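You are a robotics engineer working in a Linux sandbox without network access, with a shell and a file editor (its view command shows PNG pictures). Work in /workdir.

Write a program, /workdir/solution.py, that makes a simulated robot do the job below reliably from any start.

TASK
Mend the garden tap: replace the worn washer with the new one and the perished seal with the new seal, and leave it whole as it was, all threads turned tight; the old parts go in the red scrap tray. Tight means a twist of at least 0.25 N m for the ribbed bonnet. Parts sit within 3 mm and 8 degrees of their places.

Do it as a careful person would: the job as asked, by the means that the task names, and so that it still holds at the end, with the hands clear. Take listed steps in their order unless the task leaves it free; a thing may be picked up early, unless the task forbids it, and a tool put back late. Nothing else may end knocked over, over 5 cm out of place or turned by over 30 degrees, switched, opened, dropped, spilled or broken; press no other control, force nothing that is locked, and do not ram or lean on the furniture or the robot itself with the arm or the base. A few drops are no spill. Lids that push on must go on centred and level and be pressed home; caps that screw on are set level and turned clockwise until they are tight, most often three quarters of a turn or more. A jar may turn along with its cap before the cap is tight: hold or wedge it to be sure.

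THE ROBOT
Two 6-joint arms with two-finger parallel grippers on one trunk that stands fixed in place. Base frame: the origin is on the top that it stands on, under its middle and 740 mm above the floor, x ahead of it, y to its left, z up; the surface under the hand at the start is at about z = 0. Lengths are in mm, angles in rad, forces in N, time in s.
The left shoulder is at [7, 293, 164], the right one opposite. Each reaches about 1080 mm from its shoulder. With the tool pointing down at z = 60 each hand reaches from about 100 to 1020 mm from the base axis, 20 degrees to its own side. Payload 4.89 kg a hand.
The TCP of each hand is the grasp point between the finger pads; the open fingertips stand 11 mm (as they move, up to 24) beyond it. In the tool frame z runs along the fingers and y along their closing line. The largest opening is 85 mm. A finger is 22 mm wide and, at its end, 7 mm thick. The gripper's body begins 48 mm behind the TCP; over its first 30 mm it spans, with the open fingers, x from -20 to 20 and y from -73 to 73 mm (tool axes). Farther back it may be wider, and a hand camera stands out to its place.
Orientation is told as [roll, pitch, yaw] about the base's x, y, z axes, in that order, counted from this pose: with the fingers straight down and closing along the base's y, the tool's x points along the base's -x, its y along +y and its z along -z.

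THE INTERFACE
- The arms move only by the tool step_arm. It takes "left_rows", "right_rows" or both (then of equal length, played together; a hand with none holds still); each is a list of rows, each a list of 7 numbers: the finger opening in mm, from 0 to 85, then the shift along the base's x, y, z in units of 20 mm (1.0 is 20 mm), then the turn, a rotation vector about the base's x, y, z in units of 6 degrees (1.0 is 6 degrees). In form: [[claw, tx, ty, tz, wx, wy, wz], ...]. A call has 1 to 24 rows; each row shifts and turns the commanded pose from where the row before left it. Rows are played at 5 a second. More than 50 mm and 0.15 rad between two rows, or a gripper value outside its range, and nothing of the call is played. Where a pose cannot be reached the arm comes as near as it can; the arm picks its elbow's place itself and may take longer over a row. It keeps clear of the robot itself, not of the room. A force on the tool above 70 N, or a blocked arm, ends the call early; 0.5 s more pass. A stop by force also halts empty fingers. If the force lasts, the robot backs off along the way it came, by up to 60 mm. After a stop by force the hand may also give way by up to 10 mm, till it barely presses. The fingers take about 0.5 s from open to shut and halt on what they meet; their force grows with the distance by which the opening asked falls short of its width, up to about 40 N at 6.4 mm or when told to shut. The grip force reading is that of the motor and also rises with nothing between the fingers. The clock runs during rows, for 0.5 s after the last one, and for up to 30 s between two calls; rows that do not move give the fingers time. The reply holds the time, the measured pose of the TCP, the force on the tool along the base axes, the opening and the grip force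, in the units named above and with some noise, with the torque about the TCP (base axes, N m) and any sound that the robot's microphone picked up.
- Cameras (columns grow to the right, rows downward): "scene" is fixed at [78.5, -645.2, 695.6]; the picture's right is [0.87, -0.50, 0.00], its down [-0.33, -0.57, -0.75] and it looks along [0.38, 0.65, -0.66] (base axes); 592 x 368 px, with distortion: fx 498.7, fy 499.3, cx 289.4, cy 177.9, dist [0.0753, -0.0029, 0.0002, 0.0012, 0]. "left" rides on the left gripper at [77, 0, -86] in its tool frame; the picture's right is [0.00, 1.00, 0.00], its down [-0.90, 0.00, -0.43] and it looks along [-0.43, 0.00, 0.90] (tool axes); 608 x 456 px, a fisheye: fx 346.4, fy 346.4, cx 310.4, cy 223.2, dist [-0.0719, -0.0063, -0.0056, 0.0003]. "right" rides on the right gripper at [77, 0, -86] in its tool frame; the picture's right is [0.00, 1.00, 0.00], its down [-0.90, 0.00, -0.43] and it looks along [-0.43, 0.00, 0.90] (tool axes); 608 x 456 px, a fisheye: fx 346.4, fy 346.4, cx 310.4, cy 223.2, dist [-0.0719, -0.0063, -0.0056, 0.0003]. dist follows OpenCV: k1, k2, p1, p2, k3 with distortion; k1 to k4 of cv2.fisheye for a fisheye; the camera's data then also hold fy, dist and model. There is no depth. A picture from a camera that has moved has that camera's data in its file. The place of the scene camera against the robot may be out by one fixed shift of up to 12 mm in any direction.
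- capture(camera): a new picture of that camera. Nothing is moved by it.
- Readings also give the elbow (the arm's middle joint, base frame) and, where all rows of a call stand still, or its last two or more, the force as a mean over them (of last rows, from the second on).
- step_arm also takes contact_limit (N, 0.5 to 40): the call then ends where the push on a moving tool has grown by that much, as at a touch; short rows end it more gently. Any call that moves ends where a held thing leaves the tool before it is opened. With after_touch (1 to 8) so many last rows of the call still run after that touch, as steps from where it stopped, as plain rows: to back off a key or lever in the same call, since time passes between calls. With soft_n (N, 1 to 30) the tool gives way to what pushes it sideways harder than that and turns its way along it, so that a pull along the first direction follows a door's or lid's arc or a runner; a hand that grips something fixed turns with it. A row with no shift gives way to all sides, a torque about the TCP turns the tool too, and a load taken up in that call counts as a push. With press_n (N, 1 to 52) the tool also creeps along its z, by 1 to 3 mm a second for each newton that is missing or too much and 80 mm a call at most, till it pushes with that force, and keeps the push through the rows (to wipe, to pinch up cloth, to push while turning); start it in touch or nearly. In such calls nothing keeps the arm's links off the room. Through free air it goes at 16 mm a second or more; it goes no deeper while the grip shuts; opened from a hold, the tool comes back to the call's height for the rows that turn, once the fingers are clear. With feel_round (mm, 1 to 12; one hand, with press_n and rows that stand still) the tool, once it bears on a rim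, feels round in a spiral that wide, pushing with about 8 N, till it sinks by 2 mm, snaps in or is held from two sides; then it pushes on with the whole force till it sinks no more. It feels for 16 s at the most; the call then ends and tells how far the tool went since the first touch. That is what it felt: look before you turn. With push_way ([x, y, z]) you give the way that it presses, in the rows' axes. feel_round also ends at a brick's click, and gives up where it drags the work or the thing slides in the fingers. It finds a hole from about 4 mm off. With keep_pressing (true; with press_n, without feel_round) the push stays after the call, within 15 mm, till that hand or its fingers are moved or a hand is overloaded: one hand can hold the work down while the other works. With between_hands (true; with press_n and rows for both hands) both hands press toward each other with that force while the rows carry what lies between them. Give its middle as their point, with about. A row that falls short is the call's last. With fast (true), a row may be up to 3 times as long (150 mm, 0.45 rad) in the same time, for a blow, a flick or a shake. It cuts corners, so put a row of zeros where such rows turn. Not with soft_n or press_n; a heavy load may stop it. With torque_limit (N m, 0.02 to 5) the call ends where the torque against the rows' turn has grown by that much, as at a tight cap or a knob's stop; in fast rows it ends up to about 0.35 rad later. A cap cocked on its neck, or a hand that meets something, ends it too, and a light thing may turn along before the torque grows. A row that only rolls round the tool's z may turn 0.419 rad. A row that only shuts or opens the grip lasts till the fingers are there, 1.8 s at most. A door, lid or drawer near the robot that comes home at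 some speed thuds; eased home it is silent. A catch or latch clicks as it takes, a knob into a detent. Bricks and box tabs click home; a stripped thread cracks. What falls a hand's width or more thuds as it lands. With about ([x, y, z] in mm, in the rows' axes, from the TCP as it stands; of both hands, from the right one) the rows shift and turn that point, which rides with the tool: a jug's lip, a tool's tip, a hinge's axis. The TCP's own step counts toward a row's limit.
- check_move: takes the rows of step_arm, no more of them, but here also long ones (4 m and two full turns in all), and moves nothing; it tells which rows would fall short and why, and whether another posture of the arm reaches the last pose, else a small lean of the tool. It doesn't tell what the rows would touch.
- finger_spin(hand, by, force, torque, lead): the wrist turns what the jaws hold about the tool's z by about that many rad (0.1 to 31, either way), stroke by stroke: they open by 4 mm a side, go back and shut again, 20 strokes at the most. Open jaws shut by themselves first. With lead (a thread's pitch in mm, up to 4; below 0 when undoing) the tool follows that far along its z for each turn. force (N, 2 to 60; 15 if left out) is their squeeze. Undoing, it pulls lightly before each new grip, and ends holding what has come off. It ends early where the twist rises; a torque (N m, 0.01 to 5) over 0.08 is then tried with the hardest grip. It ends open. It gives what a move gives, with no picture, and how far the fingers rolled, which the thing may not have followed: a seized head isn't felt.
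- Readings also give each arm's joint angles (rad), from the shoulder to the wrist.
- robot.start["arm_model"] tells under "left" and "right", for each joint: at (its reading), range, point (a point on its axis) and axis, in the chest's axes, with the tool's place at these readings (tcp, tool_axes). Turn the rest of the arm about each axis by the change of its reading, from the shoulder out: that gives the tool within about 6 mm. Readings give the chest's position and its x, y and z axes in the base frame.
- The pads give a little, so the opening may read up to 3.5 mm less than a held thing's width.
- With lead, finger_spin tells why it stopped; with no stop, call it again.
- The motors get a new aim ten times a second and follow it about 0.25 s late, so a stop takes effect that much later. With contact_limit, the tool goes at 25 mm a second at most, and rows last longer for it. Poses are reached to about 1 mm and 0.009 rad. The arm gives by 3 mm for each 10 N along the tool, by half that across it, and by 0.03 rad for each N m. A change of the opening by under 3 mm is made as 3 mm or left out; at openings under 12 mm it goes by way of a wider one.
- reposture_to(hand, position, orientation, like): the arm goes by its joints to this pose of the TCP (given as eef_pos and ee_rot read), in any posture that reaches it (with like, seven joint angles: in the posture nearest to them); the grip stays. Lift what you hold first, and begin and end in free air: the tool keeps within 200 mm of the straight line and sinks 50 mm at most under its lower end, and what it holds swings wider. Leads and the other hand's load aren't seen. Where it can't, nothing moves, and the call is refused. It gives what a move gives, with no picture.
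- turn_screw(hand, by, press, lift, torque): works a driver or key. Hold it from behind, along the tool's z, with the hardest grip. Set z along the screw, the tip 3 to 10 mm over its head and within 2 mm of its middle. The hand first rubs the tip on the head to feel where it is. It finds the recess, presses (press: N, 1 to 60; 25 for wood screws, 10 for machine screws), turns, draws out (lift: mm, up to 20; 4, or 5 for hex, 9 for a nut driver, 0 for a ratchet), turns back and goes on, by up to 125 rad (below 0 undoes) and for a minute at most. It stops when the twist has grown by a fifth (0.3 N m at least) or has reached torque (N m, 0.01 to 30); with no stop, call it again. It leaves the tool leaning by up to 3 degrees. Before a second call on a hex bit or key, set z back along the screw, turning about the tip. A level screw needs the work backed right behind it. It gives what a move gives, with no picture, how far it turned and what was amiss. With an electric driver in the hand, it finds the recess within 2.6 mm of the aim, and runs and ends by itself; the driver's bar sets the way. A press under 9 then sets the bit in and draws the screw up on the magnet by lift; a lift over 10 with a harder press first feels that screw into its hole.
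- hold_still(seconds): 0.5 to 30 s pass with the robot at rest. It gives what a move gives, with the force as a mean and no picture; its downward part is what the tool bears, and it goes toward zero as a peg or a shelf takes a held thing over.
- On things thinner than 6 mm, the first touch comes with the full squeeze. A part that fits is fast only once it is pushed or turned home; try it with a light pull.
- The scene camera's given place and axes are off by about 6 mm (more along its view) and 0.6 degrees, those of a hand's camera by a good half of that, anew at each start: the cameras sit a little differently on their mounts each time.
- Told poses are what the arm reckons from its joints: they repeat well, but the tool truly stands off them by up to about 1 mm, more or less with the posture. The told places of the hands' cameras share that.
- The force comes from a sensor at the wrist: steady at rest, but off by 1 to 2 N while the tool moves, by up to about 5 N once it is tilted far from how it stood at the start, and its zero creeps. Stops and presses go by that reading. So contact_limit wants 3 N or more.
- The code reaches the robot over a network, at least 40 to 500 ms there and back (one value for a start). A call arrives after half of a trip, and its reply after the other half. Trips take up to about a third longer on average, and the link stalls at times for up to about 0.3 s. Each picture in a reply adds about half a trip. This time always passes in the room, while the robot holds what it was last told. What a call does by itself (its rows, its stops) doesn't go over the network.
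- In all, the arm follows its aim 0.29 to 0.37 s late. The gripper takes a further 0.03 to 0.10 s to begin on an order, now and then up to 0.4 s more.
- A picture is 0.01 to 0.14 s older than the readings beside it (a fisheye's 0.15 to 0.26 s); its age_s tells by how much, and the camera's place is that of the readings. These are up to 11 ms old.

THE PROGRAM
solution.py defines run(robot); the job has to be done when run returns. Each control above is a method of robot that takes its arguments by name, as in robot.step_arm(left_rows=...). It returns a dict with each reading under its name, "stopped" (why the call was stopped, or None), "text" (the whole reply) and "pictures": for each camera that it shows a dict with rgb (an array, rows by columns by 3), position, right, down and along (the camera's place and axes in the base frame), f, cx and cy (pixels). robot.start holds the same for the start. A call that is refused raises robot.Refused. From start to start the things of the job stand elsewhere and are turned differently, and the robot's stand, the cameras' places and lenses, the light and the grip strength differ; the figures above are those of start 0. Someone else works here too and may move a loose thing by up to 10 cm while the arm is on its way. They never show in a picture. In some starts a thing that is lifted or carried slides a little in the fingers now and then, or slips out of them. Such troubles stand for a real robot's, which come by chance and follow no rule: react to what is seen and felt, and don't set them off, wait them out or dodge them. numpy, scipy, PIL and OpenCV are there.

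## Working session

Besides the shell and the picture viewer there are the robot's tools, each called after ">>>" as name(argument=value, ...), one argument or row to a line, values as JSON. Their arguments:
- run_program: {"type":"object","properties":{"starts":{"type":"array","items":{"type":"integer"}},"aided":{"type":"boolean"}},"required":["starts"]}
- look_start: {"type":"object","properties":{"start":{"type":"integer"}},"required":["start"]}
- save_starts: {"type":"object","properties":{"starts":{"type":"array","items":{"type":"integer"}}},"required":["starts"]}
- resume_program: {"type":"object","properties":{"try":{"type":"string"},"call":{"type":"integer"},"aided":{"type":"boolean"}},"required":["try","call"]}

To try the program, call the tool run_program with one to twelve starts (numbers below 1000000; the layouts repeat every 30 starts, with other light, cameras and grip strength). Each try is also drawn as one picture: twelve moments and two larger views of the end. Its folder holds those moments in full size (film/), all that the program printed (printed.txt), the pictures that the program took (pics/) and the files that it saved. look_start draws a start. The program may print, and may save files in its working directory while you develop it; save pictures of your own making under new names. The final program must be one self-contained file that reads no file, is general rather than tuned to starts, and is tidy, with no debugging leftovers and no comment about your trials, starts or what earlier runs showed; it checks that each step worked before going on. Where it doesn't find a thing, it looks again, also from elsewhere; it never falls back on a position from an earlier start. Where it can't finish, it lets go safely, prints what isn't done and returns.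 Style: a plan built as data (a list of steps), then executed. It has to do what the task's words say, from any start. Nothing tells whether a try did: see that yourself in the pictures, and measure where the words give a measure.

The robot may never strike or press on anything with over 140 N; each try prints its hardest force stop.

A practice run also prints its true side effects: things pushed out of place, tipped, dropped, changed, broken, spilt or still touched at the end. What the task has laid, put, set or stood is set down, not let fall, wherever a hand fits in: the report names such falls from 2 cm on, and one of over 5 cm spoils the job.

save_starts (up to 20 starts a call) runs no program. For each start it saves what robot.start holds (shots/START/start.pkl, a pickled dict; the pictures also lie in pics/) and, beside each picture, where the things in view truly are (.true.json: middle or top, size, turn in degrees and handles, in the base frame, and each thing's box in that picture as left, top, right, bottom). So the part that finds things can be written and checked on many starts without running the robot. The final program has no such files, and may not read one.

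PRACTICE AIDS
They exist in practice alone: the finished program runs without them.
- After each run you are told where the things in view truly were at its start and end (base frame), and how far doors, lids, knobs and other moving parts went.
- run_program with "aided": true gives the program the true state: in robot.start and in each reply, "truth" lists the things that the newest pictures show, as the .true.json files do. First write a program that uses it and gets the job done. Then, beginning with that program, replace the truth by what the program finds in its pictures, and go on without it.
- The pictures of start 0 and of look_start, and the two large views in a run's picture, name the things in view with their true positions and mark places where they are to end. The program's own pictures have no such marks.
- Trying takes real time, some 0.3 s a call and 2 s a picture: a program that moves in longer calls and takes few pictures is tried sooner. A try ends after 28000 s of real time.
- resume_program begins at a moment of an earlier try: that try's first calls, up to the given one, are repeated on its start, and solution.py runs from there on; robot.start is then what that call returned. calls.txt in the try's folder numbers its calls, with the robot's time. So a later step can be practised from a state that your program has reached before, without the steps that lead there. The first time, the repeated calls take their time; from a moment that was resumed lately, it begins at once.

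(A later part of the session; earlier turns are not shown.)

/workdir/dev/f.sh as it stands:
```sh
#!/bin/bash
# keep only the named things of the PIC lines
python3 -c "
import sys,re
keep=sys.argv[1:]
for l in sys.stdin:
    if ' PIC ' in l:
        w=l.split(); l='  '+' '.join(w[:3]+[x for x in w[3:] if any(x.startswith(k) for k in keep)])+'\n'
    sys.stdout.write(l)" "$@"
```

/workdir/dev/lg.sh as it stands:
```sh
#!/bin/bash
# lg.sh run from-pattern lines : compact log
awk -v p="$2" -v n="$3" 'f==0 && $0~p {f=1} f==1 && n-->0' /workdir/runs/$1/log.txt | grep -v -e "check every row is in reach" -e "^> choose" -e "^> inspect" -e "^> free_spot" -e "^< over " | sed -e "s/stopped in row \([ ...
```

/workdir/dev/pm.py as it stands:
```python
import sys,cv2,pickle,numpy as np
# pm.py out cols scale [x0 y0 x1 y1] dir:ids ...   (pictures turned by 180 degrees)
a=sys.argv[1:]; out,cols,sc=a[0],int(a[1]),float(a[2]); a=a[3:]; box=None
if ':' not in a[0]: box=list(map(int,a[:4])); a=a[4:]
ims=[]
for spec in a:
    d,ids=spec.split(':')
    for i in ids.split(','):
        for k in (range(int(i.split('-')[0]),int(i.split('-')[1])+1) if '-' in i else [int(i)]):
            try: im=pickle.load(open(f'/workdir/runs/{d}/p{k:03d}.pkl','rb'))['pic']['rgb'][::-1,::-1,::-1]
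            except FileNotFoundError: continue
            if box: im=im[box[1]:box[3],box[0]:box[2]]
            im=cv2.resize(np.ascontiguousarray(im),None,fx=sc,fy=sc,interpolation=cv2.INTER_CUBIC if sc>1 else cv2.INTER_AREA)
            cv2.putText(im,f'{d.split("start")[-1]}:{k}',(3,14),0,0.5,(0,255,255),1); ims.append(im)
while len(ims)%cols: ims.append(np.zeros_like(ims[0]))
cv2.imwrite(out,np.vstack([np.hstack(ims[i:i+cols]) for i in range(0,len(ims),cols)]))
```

```bash
cd /workdir && dev/lg.sh 057_start181 "> drop_in ..spindle" 75 175 | dev/f.sh spindle bonnet | grep -v -e '^> study' -e '^< study' -e '^> search' -e '^< search' -e 'w 70\.' -e 'w 69\.' -e '^[<>] [gp]' | cut -c1-175
```

```text
> drop_in ['spindle'] 
> fetch ['spindle'] 
  #357 step1 t554 [267.2,-100.2,169.1] [~,0.0] F [0.0,-0.3,-1.1] Tz -0.01 w 46.7  
  #360 PIC 56 spindle[338,-127,8]/97 bonnet[172,-144,19]
  #363 PIC 57 spindle[338,-127,8]/97 bonnet[172,-144,19]
  #366 PIC 58 spindle[338,-127,8]/97 bonnet[172,-144,19]
   AT spindle bench [ 338.35 -128.08    8.67] tilt 95 way -60 [sc 0.98 al 0.99 seen 0.99 ov 0.88]
> turn_up ['spindle'] 
< choose [343.8,-137.67,26.76,2.09,0.61,0.35]
  #369 step10 t570 [343.0,-137.4,77.3] [-0.002,-0.698,2.093] F [0.4,-1.0,-0.4] Tz 0.01 w 32.0  
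  #370 step2 t571 [343.7,-138.1,77.4] [-0.003,-0.697,2.091] F [0.8,-0.9,0.0] Tz 0.06 w 32.0  
  #371 step16 t575 [344.0,-137.9,26.7] [0.0,-0.698,2.082] F [0.3,-1.1,0.7] Tz 0.01 w 32.0 {cl: 3.0} 
  #372 step2 t576 [344.1,-137.9,26.8] [-0.002,-0.698,2.082] F [0.2,-0.6,0.8] Tz -0.01 w 12.9  
  #373 step4 t578 [344.0,-137.8,46.5] [-0.002,-0.698,2.082] F [0.6,-1.1,-0.4] Tz 0.0 w 12.9  
< choose [369.53,-27.49,39.96,1.05,-0.83,0.48]
  #375 step18 t582 [369.6,-27.2,202.1] [-0.01,0.962,1.042] F [-0.1,-0.1,-1.3] Tz -0.03 w 12.9  
  #376 PIC 59 spindle[360,-44,192]/2 bonnet[172,-144,19]
> set_down [[369.53,-27.49,39.96,1.05,-0.83,0.48],'bench'] 
  #377 step4 t584 [370.0,-27.5,61.3] [0.002,0.96,1.044] F [-0.3,-0.5,-1.3] Tz -0.03 w 12.9  
  #378 step13 t586 [370.2,-27.1,40.1] [0.005,0.962,1.054] F [-0.4,-0.5,0.0] Tz 0.0 w 12.9 {cl: 3.0} ['TOUCH 8l']
> release ['bench'] 
  #379 step2 t588 [370.2,-27.1,40.1] [0.005,0.962,1.054] F [-0.3,-0.1,-0.5] Tz 0.0 w 31.5  
  #380 step6 t590 [370.0,-27.2,92.8] [0.005,0.962,1.054] F [-0.3,0.3,-0.5] Tz 0.0 w 31.5  
  #381 step2 t591 [370.0,-27.4,168.8] [0.005,0.959,1.054] F [0.1,0.5,-0.7] Tz -0.03 w 31.5  
  #384 PIC 60 spindle[360,-43,30] bonnet[172,-144,19]
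  #387 PIC 61 spindle[360,-43,30] bonnet[172,-144,19]
  #390 PIC 62 spindle[360,-43,30] bonnet[172,-144,19]
   AT spindle bench [359.46 -43.45  30.25] tilt 0 way 0 [sc 0.98 al 1.00 seen 1.00 ov 0.89]
< choose [359.46,-43.45,55.5,-1.05,0.0,0.0]
  #392 step11 t605 [359.2,-43.4,121.7] [~,-1.047] F [0.2,-0.1,-0.8] Tz -0.01 w 31.5  
> sight ['spindle'] 
  #393 PIC 63 spindle[360,-43,30] bonnet[172,-144,19]
< sight True
   AT spindle bench [359.55 -43.74  30.25] tilt 0 way 0 [sc 0.97 al 1.00 seen 1.00 ov 0.89]
  #394 step2 t606 [359.3,-43.7,96.7] [~,-1.047] F [0.2,-0.9,-0.4] Tz -0.02 w 31.5  
  #395 step11 t609 [359.5,-43.7,56.6] [~,-1.047] F [0.4,-1.0,-0.9] Tz 0.01 w 31.5 {cl: 4.0} 
  #396 step2 t610 [359.4,-43.6,55.9] [~,-1.047] F [-0.2,-0.3,-0.3] Tz -0.01 w 12.9  
> offer [-1.59,94.5,2.5] 
  #397 step10 t613 [266.9,-99.8,183.5] [~,-1.587] F [0.4,-0.8,-1.1] Tz 0.01 w 12.9  
  #398 step2 t614 [268.3,-99.8,183.4] [~,-1.587] F [-0.5,-0.6,-1.3] Tz 0.0 w 12.9  
  #399 step2 t615 [267.7,-99.0,183.1] [~,-1.587] F [-0.1,-0.3,-0.9] Tz -0.01 w 12.9  
```

```bash
cd /workdir && dev/lg.sh 057_start195 "PIC 36 " 75 175 | dev/f.sh newseal bonnet | grep -v -e '^> study' -e '^< study' -e '^> search' -e '^< search' -e 'w 70\.' -e 'w 69\.' -e find_new -e PIC | cut -c1-150 | head -40; python dev/pm.py v/a.png 3 0.7 057_start195:34-36
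```

```text
   AT new seal bench [ 329.58 -236.81   12.74] tilt 30 way -169 [sc 1.00 al 1.00 seen 1.00 ov 0.80]
> take_by_wall ['new seal',0.0] 
< choose [339.48,-246.71,36.92,0.79,0.0,0.0]
  #265 step24 t461 [338.1,-246.6,57.3] [~,0.785] F [0.7,-0.8,0.7] Tz 0.03 w 18.5  
  #266 step1 t462 [338.8,-247.2,57.3] [~,0.784] F [0.9,-0.3,0.7] Tz 0.03 w 18.5  
  #267 step2 t464 [339.3,-246.5,57.1] [~,0.784] F [0.7,-0.6,0.7] Tz 0.03 w 18.5  
  #268 step17 t468 [339.9,-246.7,25.6] [~,0.784] F [1.1,0.2,0.7] Tz 0.0 w 18.5 {cl: 3.0} 
< take_by_wall False
  #269 step3 t469 [339.1,-246.9,156.1] [~,0.784] F [1.4,0.0,-0.2] Tz 0.01 w 18.5  
   AT new seal bench [ 329.5  -236.65   13.13] tilt 30 way -169 [sc 1.00 al 1.00 seen 1.00 ov 0.80]
> take_by_wall ['new seal',0.0] 
< choose [339.4,-246.55,37.31,0.79,0.0,0.0]
  #280 step24 t486 [340.3,-247.6,57.8] [~,0.784] F [0.2,0.1,0.8] Tz 0.01 w 17.9  
  #281 step1 t487 [339.6,-246.1,57.6] [~,0.782] F [0.7,-0.6,0.7] Tz 0.02 w 17.9  
  #282 step2 t488 [339.2,-247.0,57.7] [~,0.782] F [1.0,-0.5,0.9] Tz 0.03 w 17.9  
  #283 step2 t489 [339.1,-247.0,57.7] [~,0.782] F [1.0,-0.8,0.6] Tz 0.03 w 17.9  
  #284 step17 t494 [339.8,-246.7,25.8] [~,0.782] F [0.9,-0.1,0.9] Tz 0.02 w 17.9 {cl: 3.0} 
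< take_by_wall False
  #285 step3 t495 [339.5,-246.7,156.7] [~,0.782] F [0.3,-0.4,0.6] Tz 0.03 w 17.9  
   AT new seal bench [ 329.58 -236.71   13.3 ] tilt 30 way -168 [sc 1.00 al 1.00 seen 1.00 ov 0.80]
> take_by_wall ['new seal',0.0] 
< choose [339.48,-246.61,37.49,0.79,0.0,0.0]
  #296 step24 t512 [340.7,-247.3,58.8] [~,0.785] F [1.1,-0.3,0.6] Tz 0.02 w 18.5  
  #297 step1 t513 [339.5,-246.8,57.5] [~,0.784] F [0.9,-0.2,1.1] Tz 0.01 w 18.5  
  #298 step17 t517 [339.9,-246.7,26.2] [~,0.784] F [0.6,-0.3,0.9] Tz 0.03 w 18.5 {cl: 3.0} 
< take_by_wall False
  #299 step3 t518 [339.6,-246.7,156.7] [~,0.784] F [0.8,-1.0,-0.3] Tz 0.01 w 18.5  
```

View /workdir/v/a.png

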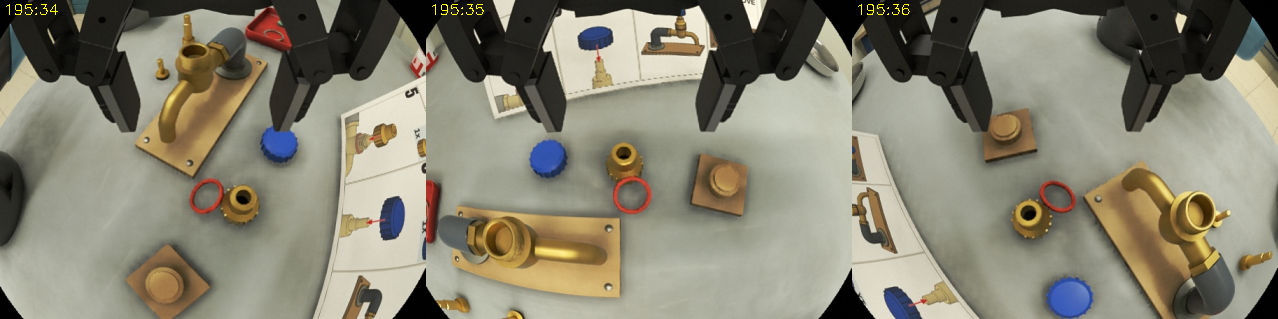

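```bash
cd /workdir && ls && wc -l src/*.py && cat mk.sh && cat src/a_hand.py
```

```text
__pycache__
dev
mk.sh
pics
runs
shots
solution.py
src
src_v1
start0
v
  185 src/a_hand.py
  336 src/b_view.py
   50 src/c_parts.py
   18 src/d1.py
  531 src/d_bench.py
  457 src/e_repair.py
   82 src/wrap.py
   11 src/x0.py
   31 src/x1.py
   36 src/x2.py
 1737 total
#!/bin/bash
# mk.sh [dev files...]: development build; mk.sh final: the clean program
cd /workdir/src
if [ "$1" = final ]; then cat [a-f]_*.py > ../solution.py; else cat [a-f]_*.py "$@" wrap.py > ../solution.py; fi
python -m py_compile ../solution.py && python -m pyflakes ../solution.py 2>/dev/null | head
"""Mends the garden tap with the right arm and its camera.

Lengths are in mm, angles in rad, forces in N. The tap is stripped from the top down, the old
washer and seal go to the scrap tray, the new ones go in, and the tap is closed again.
"""
from dataclasses import dataclass
from itertools import chain

import cv2
import numpy as np
from scipy import ndimage
from scipy.optimize import least_squares
from scipy.spatial.transform import Rotation

AHEAD, LEFT, UP = np.eye(3)
LEVEL = (AHEAD, LEFT)


class Trouble(Exception):
    """A step did not work."""


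# ------------------------------------------------------------------------------------ geometry

def unit(angle):
    return np.array([np.cos(angle), np.sin(angle), 0.0])


def bearing(vector):
    return np.arctan2(vector[1], vector[0])


def at(point, z):
    return np.array([point[0], point[1], z], float)


def apart(first, second):
    """The distance between two points as seen from above."""
    return np.hypot(first[0] - second[0], first[1] - second[1])


def wrap(angle, period=2 * np.pi):
    return (angle + period / 2) % period - period / 2


def leaning(lean):
    """The rotation about a level axis that a two-number lean stands for."""
    return Rotation.from_rotvec([lean[0], lean[1], 0.0])


def lean_of(axis):
    """The lean that takes the upright to this axis."""
    side = np.cross(UP, axis)[:2]
    size = np.linalg.norm(side)
    return side * np.arctan2(size, axis[2]) / size if size > 1e-9 else np.array([np.pi * (axis[2] < 0), 0.0])


def tilt_of(axis):
    return np.linalg.norm(lean_of(axis))


def tipped(towards, angle):
    """The upright, tipped by an angle towards a level direction."""
    return UP * np.cos(angle) + towards * np.sin(angle)


def pose(point, yaw, axis=UP):
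    """A hand pose: x, y, z, the roll about the fingers, and the lean of the wrist over them."""
    return np.array([*point, yaw, *lean_of(axis)], float)


def turn_of(where):
    return leaning(where[4:]) * Rotation.from_rotvec(UP * where[3])


def pose_from(point, turn, near_yaw):
    axis = turn.apply(UP)
    yaw = (leaning(lean_of(axis)).inv() * turn).as_rotvec()[2]
    return pose(point, near_yaw + wrap(yaw - near_yaw), axis)


def shifted(where, shift, roll=0.0):
    return where + np.array([*shift, roll, 0.0, 0.0])


def at_height(where, z):
    return shifted(where, UP * (z - where[2]))


def line(start, goal, step=45.0, swing=0.14):
    """Poses from start to goal, at most step mm and swing rad apart."""
    span = goal - start
    count = int(np.ceil(max(np.linalg.norm(span[:3]) / step, np.linalg.norm(span[3:]) / swing, 1)))
    return [start + span * k / count for k in range(1, count + 1)]


def block(origin, way, ends, half_width, heights):
    """Points on the edges of a box that runs along a level direction."""
    return np.array([at(origin + along * unit(way) + across * unit(way + np.pi / 2), z) for z in heights
                     for along in np.linspace(*ends, 7) for across in np.linspace(-half_width, half_width, 3)])


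def fingertip(opening):
    """How far the fingertips stand beyond the TCP."""
    return np.interp(opening, [8, 20, 38, 45, 60, 85], [24.6, 24.1, 22.8, 21.7, 19.0, 11.0])


# ---------------------------------------------------------------------------------------- arm

class Hand:
    """One arm: keeps its commanded pose (aim) and turns poses into rows."""

    def __init__(self, robot, side):
        self.robot, self.side = robot, side
        self.aim = np.zeros(6)
        self.read(robot.start, trust=1.0)
        self.opening = min(85.0, self.width)

    def read(self, reply, trust):
        """Takes in a reply; trust is how far the aim is drawn to the measured pose."""
        self.stopped, self.text = reply["stopped"], reply["text"]
        self.width = reply[f"{self.side}_width"]
        self.force = np.array(reply[f"{self.side}_wrist_force"])
        self.torque = np.array(reply[f"{self.side}_torque"])
        self.point = np.array(reply[f"{self.side}_eef_pos"])
        self.turn = Rotation.from_euler("xyz", reply[f"{self.side}_ee_rot"])
        self.pose = pose_from(self.point, self.turn, self.aim[3])
        self.aim = self.aim + trust * (self.pose - self.aim)

    def rows(self, poses):
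        rows, last = [], self.aim
        for where in poses:
            turn = (turn_of(where) * turn_of(last).inv()).as_rotvec() / np.radians(6)
            rows.append([float(v) for v in (self.opening, *(where[:3] - last[:3]) / 20, *turn)])
            last = where
        return {f"{self.side}_rows": rows}

    def play(self, poses, free=False, **options):
        """Runs a row for each pose and tells whether it got to the last; free: it ends touching nothing."""
        heard = ""
        for first in range(0, len(poses), 24):
            part, yaw = poses[first:first + 24], self.aim[3]
            reply = self.robot.step_arm(**self.rows(part), **options)
            short = bool(reply["stopped"]) or "out of reach" in reply["text"]
            self.aim = np.array(part[-1], float)
            if short:
                self.aim[3] = (yaw + self.aim[3]) / 2
            self.read(reply, trust=1.0 if short else 0.5 if free else 0.0)
            self.text = heard = heard + self.text
            if short:
                return False
        return True

    def move(self, goal, step=45.0, swing=0.14, rest=0, **options):
        return self.play(line(self.aim, goal, step, swing) + [goal] * rest, **options)

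    def lift(self, height, step=45.0, **options):
        return self.move(shifted(self.aim, UP * height), step, **options)

    def roll(self, angle, rise=0.0, swing=0.39, **options):
        return self.move(shifted(self.aim, UP * rise, angle), swing=swing, **options)

    def touches(self, goal, step=2.0, limit=3.0):
        """Moves gently towards a pose and tells whether it met something."""
        self.move(goal, step, contact_limit=limit)
        return bool(self.stopped)

    def grip(self, opening, rows=2):
        self.opening = opening
        self.play([self.aim] * rows)

    def reaches(self, *waypoints):
        poses = [self.aim]
        for goal in waypoints:
            poses += line(poses[-1], goal, step=400.0, swing=1.0)
        return "fall short" not in self.robot.check_move(**self.rows(poses[1:]))["text"]

    def fingers(self):
        """The corners of both fingers, which hide what lies behind them."""
        inner, tip = self.width / 2, fingertip(self.width)
        corners = np.array([(x, y, z) for x in (-11.5, 11.5) for y in (inner - 0.5, inner + 9) for z in (-tip - 0.5, 30)])
        return [self.point + self.turn.apply(corners * [1, side, 1]) for side in (1, -1)]

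    def picture(self):
        return self.robot.capture(camera=self.side)["pictures"][self.side]
```

```bash
cd /workdir && cat src/b_view.py src/c_parts.py
```

```text
# ------------------------------------------------------------------------------------- vision

ROUND = np.array([unit(angle) for angle in np.arange(12) * np.pi / 6])


class View:
    """One picture of the hand's camera, balanced so that the bench is neutral grey.

    fingers and woods are point sets whose convex hulls hold the fingers and the wooden things."""

    def __init__(self, picture, mount, fingers=(), woods=()):
        self.picture, self.fingers, self.woods = picture, fingers, woods
        self.lens = (np.array([picture["f"], picture["fy"]]), np.array([picture["cx"], picture["cy"]]))
        self.remount(mount)
        raw = cv2.GaussianBlur(picture["rgb"].astype(np.float32), (0, 0), 0.7)
        top, low = raw.max(axis=2), raw.min(axis=2)
        plain = (top > 0.5 * np.percentile(top, 80)) & (top - low < 0.3 * top) & (top < 250)
        plain[:len(plain) // 8] = plain[-len(plain) // 3:] = False
        self.rgb = raw / np.median(raw[plain] if plain.any() else raw.reshape(-1, 3), axis=0)
        self.light = self.rgb.max(axis=2)
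        self.masks = {}

    def remount(self, mount):
        """Applies a correction of the camera's mount: a shift and a turn in its own axes."""
        told = np.array([self.picture[key] for key in ("right", "down", "along")], float).T
        self.origin = np.array(self.picture["position"]) + told @ mount[:3]
        self.axes = told @ Rotation.from_rotvec(mount[3:]).as_matrix()

    def bend(self, angle):
        return angle * np.polyval([*self.picture["dist"][::-1], 1.0], angle * angle)

    def project(self, points):
        local = (np.asarray(points, float) - self.origin) @ self.axes
        side = np.maximum(np.hypot(local[..., 0], local[..., 1]), 1e-9)
        angle = np.arctan2(side, local[..., 2])
        bent = np.where(angle < 1.2, self.bend(angle), angle)
        return local[..., :2] * (bent / side)[..., None] * self.lens[0] + self.lens[1]

    def on_level(self, pixels, z):
        """The points at height z that these pixels show."""
        flat = (np.asarray(pixels, float) - self.lens[1]) / self.lens[0]
        bent = np.maximum(np.linalg.norm(flat, axis=-1, keepdims=True), 1e-9)
        angles = np.linspace(0, 1.2, 400)
        angle = np.interp(bent, self.bend(angles), angles)
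        rays = np.concatenate([flat / bent * np.sin(angle), np.cos(angle)], axis=-1) @ self.axes.T
        return self.origin + rays * (z - self.origin[2]) / np.minimum(rays[..., 2:], -1e-3)

    def read(self, image, points):
        pixels = self.project(points)
        return ndimage.map_coordinates(np.float32(image), [pixels[..., 1], pixels[..., 0]], order=0)

    def shows(self, colour, points):
        """Which of the points fall on this colour."""
        return self.read(self.mask(colour), points) > 0

    def shows_bore(self, middle):
        """Whether a level face is much darker at its middle than further out."""
        return np.median(self.read(self.light, middle + 2 * ROUND)) < 0.6 * np.median(self.read(self.light, middle + 12 * ROUND))

    def covered(self, pieces):
        return draw(self, pieces, (0, 0, *self.light.shape[::-1])) > 0

    def blobs(self, colour, but=()):
        """The outlines of this colour's patches, without what these pieces cover."""
        mask = self.mask(colour) & ~grow(self.covered(but), 2)
        joined = cv2.morphologyEx(np.uint8(mask), cv2.MORPH_CLOSE, np.ones((3, 3)))
        outlines = cv2.findContours(joined, cv2.RETR_EXTERNAL, cv2.CHAIN_APPROX_NONE)[0]
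        return [outline[:, 0] for outline in outlines if len(outline) > 16]

    def mask(self, colour):
        if colour not in self.masks:
            self.masks[colour] = self.classify(colour)
        return self.masks[colour]

    def classify(self, colour):
        """The pixels that are red, blue, green, warm (wood or brass), brass, dark, dull (grey-brown) or bare."""
        red, green, blue = np.moveaxis(self.rgb, 2, 0)
        scale = self.light + 0.15
        redness = (red - green - 0.8 * np.maximum(green - blue, 0)) / scale
        if colour == "red":
            return redness > 0.17
        if colour == "blue":
            return (blue - green) / scale > 0.13
        if colour == "green":
            return ((green - red) / scale > 0.06) & (green > blue)
        if colour == "warm":
            around = cv2.medianBlur(np.uint8(np.clip(self.light * 100, 0, 255)), 61) / 100
            glare = (self.light > 1.2 * np.maximum(around, 0.8)) & (red > 1.02 * blue)
            yellow = (red + green) / 2 - blue > 0.2 * scale
            return (ndimage.binary_fill_holes(yellow) & (self.light > 1.0) | yellow | glare) & (redness < 0.17)
        if colour == "brass":
            brass, depth = self.mask("warm").copy(), (red - blue) / (red + 0.05)
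            for wood in (grow(self.covered([piece]), 3) & brass for piece in self.woods):
                deep = depth > np.percentile(depth[wood], 35) + 0.12 if wood.any() else wood
                brass &= ~wood | cv2.morphologyEx(np.uint8(deep), cv2.MORPH_CLOSE, np.ones((5, 5))).astype(bool)
            return brass
        if colour == "dark":
            return self.light < 0.4
        if colour == "dull":
            warmth = (red - blue) / (self.light + 0.1)
            around = cv2.medianBlur(np.uint8(np.clip(warmth * 200 + 50, 0, 255)), 25) / 200 - 0.25
            thin = (np.abs(warmth - around) > 0.06) & (ndimage.gaussian_gradient_magnitude(warmth, 1.0) < 0.035)
            dull = (warmth > 0.08) & (warmth < 0.29) & (red > green) & (self.light > 0.25)
            return dull & thin | ndimage.binary_opening(dull, np.ones((4, 4)))
        plain = self.light - self.rgb.min(axis=2) < 0.2 * scale
        edges = ndimage.gaussian_gradient_magnitude(np.log(scale), 1.2) > 0.022
        regions, _ = ndimage.label(~grow(edges | ~plain | (self.light < 0.22), 5))
        sizes = np.bincount(regions.ravel())
        return grow((sizes > 0.04 * regions.size)[regions] & (regions > 0), 6)


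class Lathe:
    """A turned part, given by its outline: (radius, height over its foot); rests: the tilts it can lie at."""

    give = 2.2

    def __init__(self, colour, outline, rests=(0.0,)):
        self.colour, self.outline, self.rests = colour, np.array(outline, float), rests
        self.radius, self.height = self.outline.max(axis=0)

    def rise(self, tilt):
        """The height of the foot over what the part rests on."""
        return max(*self.outline @ [np.sin(tilt), -np.cos(tilt)], 0.0)

    def guesses(self, views, spot, floor):
        """Feet and axes of the ways in which the part may rest at a spot."""
        for tilt in self.rests:
            for way in np.arange(12 if 0.1 < tilt < 3.0 else 1) * np.pi / 6:
                axis = tipped(unit(way), tilt)
                yield at(spot - self.height / 2 * axis, floor + self.rise(tilt)), axis

    def pieces(self, foot, axis, eye):
        """Point sets whose convex hulls make up the part."""
        rim = leaning(lean_of(axis)).apply([unit(a) for a in np.arange(32) * np.pi / 16])
        circles = foot + self.outline[:, None, :1] * rim + self.outline[:, None, 1:] * axis
        return np.concatenate([circles[:-1], circles[1:]], axis=1)


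class Ring:
    """A round seal; its foot is its centre."""

    middle, cord, radius, height, give, rests = 16.8, 2.2, 19.0, 0.0, 4.2, (0.0,)

    def __init__(self, colour):
        self.colour = colour

    def rise(self, tilt):
        return self.cord + self.middle * np.sin(tilt)

    def guesses(self, views, spot, floor):
        """For the ring lying flat or leaning, the centres near a spot that put most of its cord on its colour."""
        centres = at(spot, 0.0) + np.mgrid[-36:37:2, -36:37:2, floor / 2 + 2:floor / 2 + 17:4.5].reshape(3, -1).T
        for axis in [UP] + [tipped(way, 0.45) for way in ROUND[::2]]:
            spokes = leaning(lean_of(axis)).apply(ROUND)
            hits = sum(weight * view.shows(self.colour, centres[:, None] + radius * spokes).sum(axis=1)
                       for view in views for radius, weight in [(11.0, -0.5), (self.middle, 1.0), (23.0, -0.5)])
            yield centres[np.argmax(hits)], axis

    def pieces(self, foot, axis, eye):
        line = foot + self.middle * leaning(lean_of(axis)).apply([unit(a) for a in np.arange(25) * np.pi / 12])
        sight = (eye - foot) / np.linalg.norm(eye - foot)
        disc = self.cord * leaning(lean_of(sight)).apply(ROUND)
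        circles = line[:, None] + disc
        return np.concatenate([circles[:-1], circles[1:]], axis=1)


def draw(view, pieces, box):
    """How much of each pixel in the box the pieces cover."""
    left, top, right, bottom = box
    fine = np.zeros((3 * (bottom - top), 3 * (right - left)), np.uint8)
    for piece in pieces:
        corners = ((view.project(piece) - [left, top]) * 3 + 1) * 16
        cv2.fillConvexPoly(fine, cv2.convexHull(np.int32(np.round(corners))), 255, shift=4)
    return cv2.resize(fine, (right - left, bottom - top), interpolation=cv2.INTER_AREA) / np.float32(255)


def grow(mask, pixels):
    return cv2.dilate(np.uint8(mask), cv2.getStructuringElement(cv2.MORPH_ELLIPSE, (2 * pixels + 1,) * 2)) > 0


class Window:
    """The piece of a view round a shape: its pixels of the shape's colour, and those that tell anything."""

    def __init__(self, view, shape, foot, axis, hidden, margin):
        self.view, self.shape = view, shape
        pixels = view.project(shape.pieces(foot, axis, view.origin)).reshape(-1, 2)
        low = np.maximum(pixels.min(axis=0) - margin, 0).astype(int)
        high = np.minimum(pixels.max(axis=0) + margin, view.light.shape[::-1]).astype(int)
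        self.box, self.usable = (*low, *high), bool(np.all(high - low >= 2 * margin))
        if self.usable:
            inside = np.s_[low[1]:high[1], low[0]:high[0]]
            unknown = grow(view.mask("dark")[inside], 1) | (draw(view, [*view.fingers, *hidden], self.box) > 0)
            if shape.colour == "brass":
                unknown |= view.mask("red")[inside]
            self.colour = view.mask(shape.colour)[inside]
            self.known = self.colour | ~unknown

    def cover(self, foot, axis):
        return draw(self.view, self.shape.pieces(foot, axis, self.view.origin), self.box)

    def terms(self, here, nudged, blur):
        """Blurred images: the change with each nudge, the change with a swelling, and the misfit."""
        cover = self.cover(*here)
        foreign = self.colour & ~grow(cover > 0.5, int(3 * blur + 2))
        weight = self.known & ~grow(foreign, int(3 * blur + 3))
        images = [self.cover(*ahead) - self.cover(*back) for ahead, back in nudged]
        images += [cv2.dilate(cover, cv2.getStructuringElement(cv2.MORPH_ELLIPSE, (3, 3))) - cover, self.colour - cover]
        return np.array([cv2.GaussianBlur(image * weight, (0, 0), blur).ravel() for image in images], float)

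    def tally(self, foot, axis):
        inside = self.cover(foot, axis) > 0.5
        band = grow(inside, 7) & ~grow(inside, 3) & self.known
        shown = inside & self.known
        either = shown | grow(inside, 7) & self.colour
        counted = (inside, shown, shown & grow(self.colour, 1), band, band & ~self.colour, shown & self.colour, either)
        return np.array([np.sum(pixels) for pixels in counted])


class Fit:
    """The pose in which a shape covers the pixels of its colour best, in one view or several.

    The shape may move along `shifts` and turn about `tilts`; `hidden` are pieces that may cover it.
    seen: the share of it that can show; score: the share of that which has its colour;
    alone: the share of its surroundings which has not; overlap: how far shape and colour coincide."""

    def __init__(self, views, shape, foot, axis=UP, shifts=LEVEL, tilts=(), hidden=(), blurs=(3.0, 1.2)):
        self.views, self.shape, self.shifts, self.tilts = views, shape, shifts, tilts
        self.foot, self.axis = np.array(foot, float), np.array(axis, float)
        windows = [Window(view, shape, self.foot, self.axis, hidden, 9 + 4 * blurs[0]) for view in views]
        windows = [window for window in windows if window.usable]
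        if windows and len(shifts) + len(tilts):
            for blur in blurs:
                self.descend(windows, blur)
        inside, shown, coloured, band, clear, both, either = sum((w.tally(self.foot, self.axis) for w in windows), np.zeros(7))
        self.seen, self.alone, self.overlap = shown / max(inside, 1), clear / max(band, 1), both / max(either, 1)
        self.score = coloured / shown if self.seen > 0.2 else 0.0

    def moved(self, step):
        """Foot and axis after a step, all of whose numbers are in mm."""
        half = self.shape.height / 2
        turn = sum((s * t for s, t in zip(step[len(self.shifts):], self.tilts)), np.zeros(3))
        axis = Rotation.from_rotvec(turn / max(half, self.shape.radius)).apply(self.axis)
        return self.foot + half * (self.axis - axis) + sum(s * d for s, d in zip(step, self.shifts)), axis

    def descend(self, windows, blur):
        """Gauss-Newton steps; one more unknown takes up the swelling of blurred colour."""
        count = len(self.shifts) + len(self.tilts)
        pixel = np.linalg.norm(self.foot - self.views[0].origin) / self.views[0].lens[0][0]
        for _ in range(12):
            nudged = [(self.moved(nudge), self.moved(-nudge)) for nudge in np.eye(count) * pixel / 2]
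            terms = np.hstack([window.terms((self.foot, self.axis), nudged, blur) for window in windows])
            normal = terms[:-1] @ terms[:-1].T
            damping = 3e-4 * np.trace(normal) / count + 0.02
            step = np.linalg.solve(normal + damping * np.eye(count + 1), terms[:-1] @ terms[-1])[:count]
            step *= min(1.0, 3 * blur / max(np.abs(step).max(), 1e-9))
            self.foot, self.axis = self.moved(step * pixel)
            if np.abs(step).max() < 0.04 * blur:
                break

    @property
    def middle(self):
        return self.foot + self.axis * self.shape.height / 2

    @property
    def tilt(self):
        return tilt_of(self.axis)

    @property
    def merit(self):
        return self.score * self.alone


def candidates(view, shape, z):
    """Fits of the shape, standing at height z, to each patch of its colour and about its size."""
    fits = []
    for outline in view.blobs(shape.colour):
        foot = at(view.on_level(outline.mean(axis=0), z + shape.height / 3), z)
        model = view.project(shape.pieces(foot, UP, view.origin)).reshape(-1, 2)
        areas = [cv2.contourArea(cv2.convexHull(np.float32(points))) for points in (outline, model)]
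        if 0.55 * areas[1] < areas[0] < 1.3 * areas[1] + 1.5 * len(outline) and apart(foot, view.origin) < 500:
            fit = Fit([view], shape, foot)
            if fit.score > 0.88 and fit.alone > 0.85 and fit.seen > 0.7:
                fits.append(fit)
    return fits


def agreed(fits, within):
    """The place that most views agree on; printed look-alikes shift from view to view."""
    groups = [[other for other in fits if apart(other.foot, fit.foot) < within] for fit in fits]
    best = max(groups, key=lambda group: sum(fit.merit - 0.6 for fit in group), default=[])
    return np.median([fit.foot for fit in best], axis=0) if len(best) >= 2 else None


def board_heading(views, centre, ends, half_width):
    """The direction of a wooden board that runs between two distances from the centre."""
    def outline(margin):
        along = np.linspace(ends[0] - margin, ends[1] + margin, 25)
        across = np.linspace(-half_width - margin, half_width + margin, 12)
        return np.array([(a, b) for a in along for b in across[[0, -1]]] + [(a, b) for a in along[[0, -1]] for b in across])

    angles, scores = np.radians(np.arange(-180, 180)), 0.0
    frames = np.array([[unit(a), unit(a + np.pi / 2)] for a in angles])
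    for view in views:
        for margin in (-5, -3, -1, 1, 3, 5):
            scores = scores - np.sign(margin) * view.shows("warm", centre + outline(margin) @ frames).mean(axis=1)
    return angles[np.argmax(ndimage.gaussian_filter1d(scores, 2, mode="wrap"))]


def tray_in(view):
    """The middle of the red tray and the direction of its long side, if all of it shows."""
    for outline in view.blobs("red"):
        rim = np.float32(view.on_level(outline, TRAY_RIM - 3)[:, :2])
        middle, sides, angle = cv2.minAreaRect(rim)
        if np.allclose(sorted(sides), [92, 132], atol=11) and cv2.contourArea(rim) > 0.85 * np.prod(sides):
            return at(middle, TRAY_FLOOR), np.radians(angle + 90 * (sides[0] < sides[1]))
    return None


def calibrate(fits, mount):
    """The camera's mount and the place of a part that was fitted in several views."""
    pixels = [fit.views[0].project(fit.middle) for fit in fits]
    z = fits[0].middle[2]

    def misfit(values):
        errors = [values[:3] / 3.0, values[3:6] / 0.006]
        for fit, pixel in zip(fits, pixels):
            fit.views[0].remount(values[:6])
            errors.append((fit.views[0].project(at(values[6:], z)) - pixel) / 0.4)
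        return np.concatenate(errors)

    guess = np.concatenate([mount, np.median([fit.foot[:2] for fit in fits], axis=0)])
    best = least_squares(misfit, guess, x_scale=[1, 1, 1, 0.003, 0.003, 0.003, 1, 1], loss="soft_l1", f_scale=2.0).x
    misfit(best)
    return best[:6], at(best[6:], 0.0)


# -------------------------------------------------------------------------------------- parts

TRAY_RIM, TRAY_FLOOR = 22.0, 4.0
BOBBIN_PLATE, BOBBIN_SEAT, BOBBIN_TOP = 8.0, 21.0, 22.0
BOARD_ENDS, BOARD_HALF_WIDTH, BOARD_TOP = (-76.0, 132.0), 40.0, 10.0
SEAL_SEAT, NECK_RIM = 90.0, 102.0
LEAD = 2.0 / (2 * np.pi)
FLAT = np.pi / 6
NECK = Lathe("brass", [(14, NECK_RIM - 4), (14, NECK_RIM), (4.5, NECK_RIM), (4.5, NECK_RIM + 20)])
BODY = Lathe("brass", [(19, 48), (19, 88), (14, 88), (14, NECK_RIM)])
WHEEL = Lathe("blue", [(8, 0), (20.3, 7.5), (20.3, 20), (17.5, 22.5)], (0.0, np.pi / 2, np.pi))
BONNET = Lathe("brass", [(17, 0), (18.3, 3), (18.3, 14), (17.5, 16), (13, 24), (13, 37)], (0.0, np.pi / 2, 1.87, np.pi))
SPINDLE = Lathe("brass", [(9.5, 0), (10, 1), (10, 8), (6.5, 8), (6.5, 43), (6, 43), (6, 60.5)], (0.0, 1.66))
WASHER = [(9.5, 3), (9.5, 7), (4, 7), (4, 33)], (0.0, 1.78)


@dataclass(eq=False)
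class Part:
    """A loose part of the tap: how it is held, and where it is."""

    name: str
    shape: object
    grip: float          # the TCP's height over its foot when it is held upright
    waist: float         # where along its axis it is gripped when it has toppled
    width: float         # the jaws' opening on it
    opening: float       # the jaws' opening round it
    seat: float          # its foot's height in the whole tap
    loose: float         # its foot's height when it merely lies in the tap
    place: str = "tap"   # or "hand", "bench", "tray", "lost"
    twist: float = 0.0   # how far it has been turned since it sat in the tap

    def __post_init__(self):
        self.foot, self.axis = self.seat * UP, UP

    @property
    def toppled(self):
        return isinstance(self.shape, Lathe) and tilt_of(self.axis) > 0.3


def tap_parts():
    parts = [Part("handwheel", WHEEL, 22.7, 18, 40.5, 60, 140.5, 142.0),
             Part("bonnet", BONNET, 24.6, 16, 38.0, 56, 92.4, 99.9),
             Part("spindle", SPINDLE, 55.5, 32, 12.5, 32, 94.5, 94.5),
             Part("worn washer", Lathe("green", *WASHER), 44.5, 24, 7.9, 24, 88.0, 88.0),
             Part("new washer", Lathe("brass", *WASHER), 44.5, 24, 7.9, 24, 88.0, 88.0, "bench"),
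             Part("old seal", Ring("dull"), 26.0, 0, 6.2, 18, SEAL_SEAT, 98.0),
             Part("new seal", Ring("red"), 26.0, 0, 6.2, 18, SEAL_SEAT, 98.0, "bench")]
    return {part.name: part for part in parts}
```

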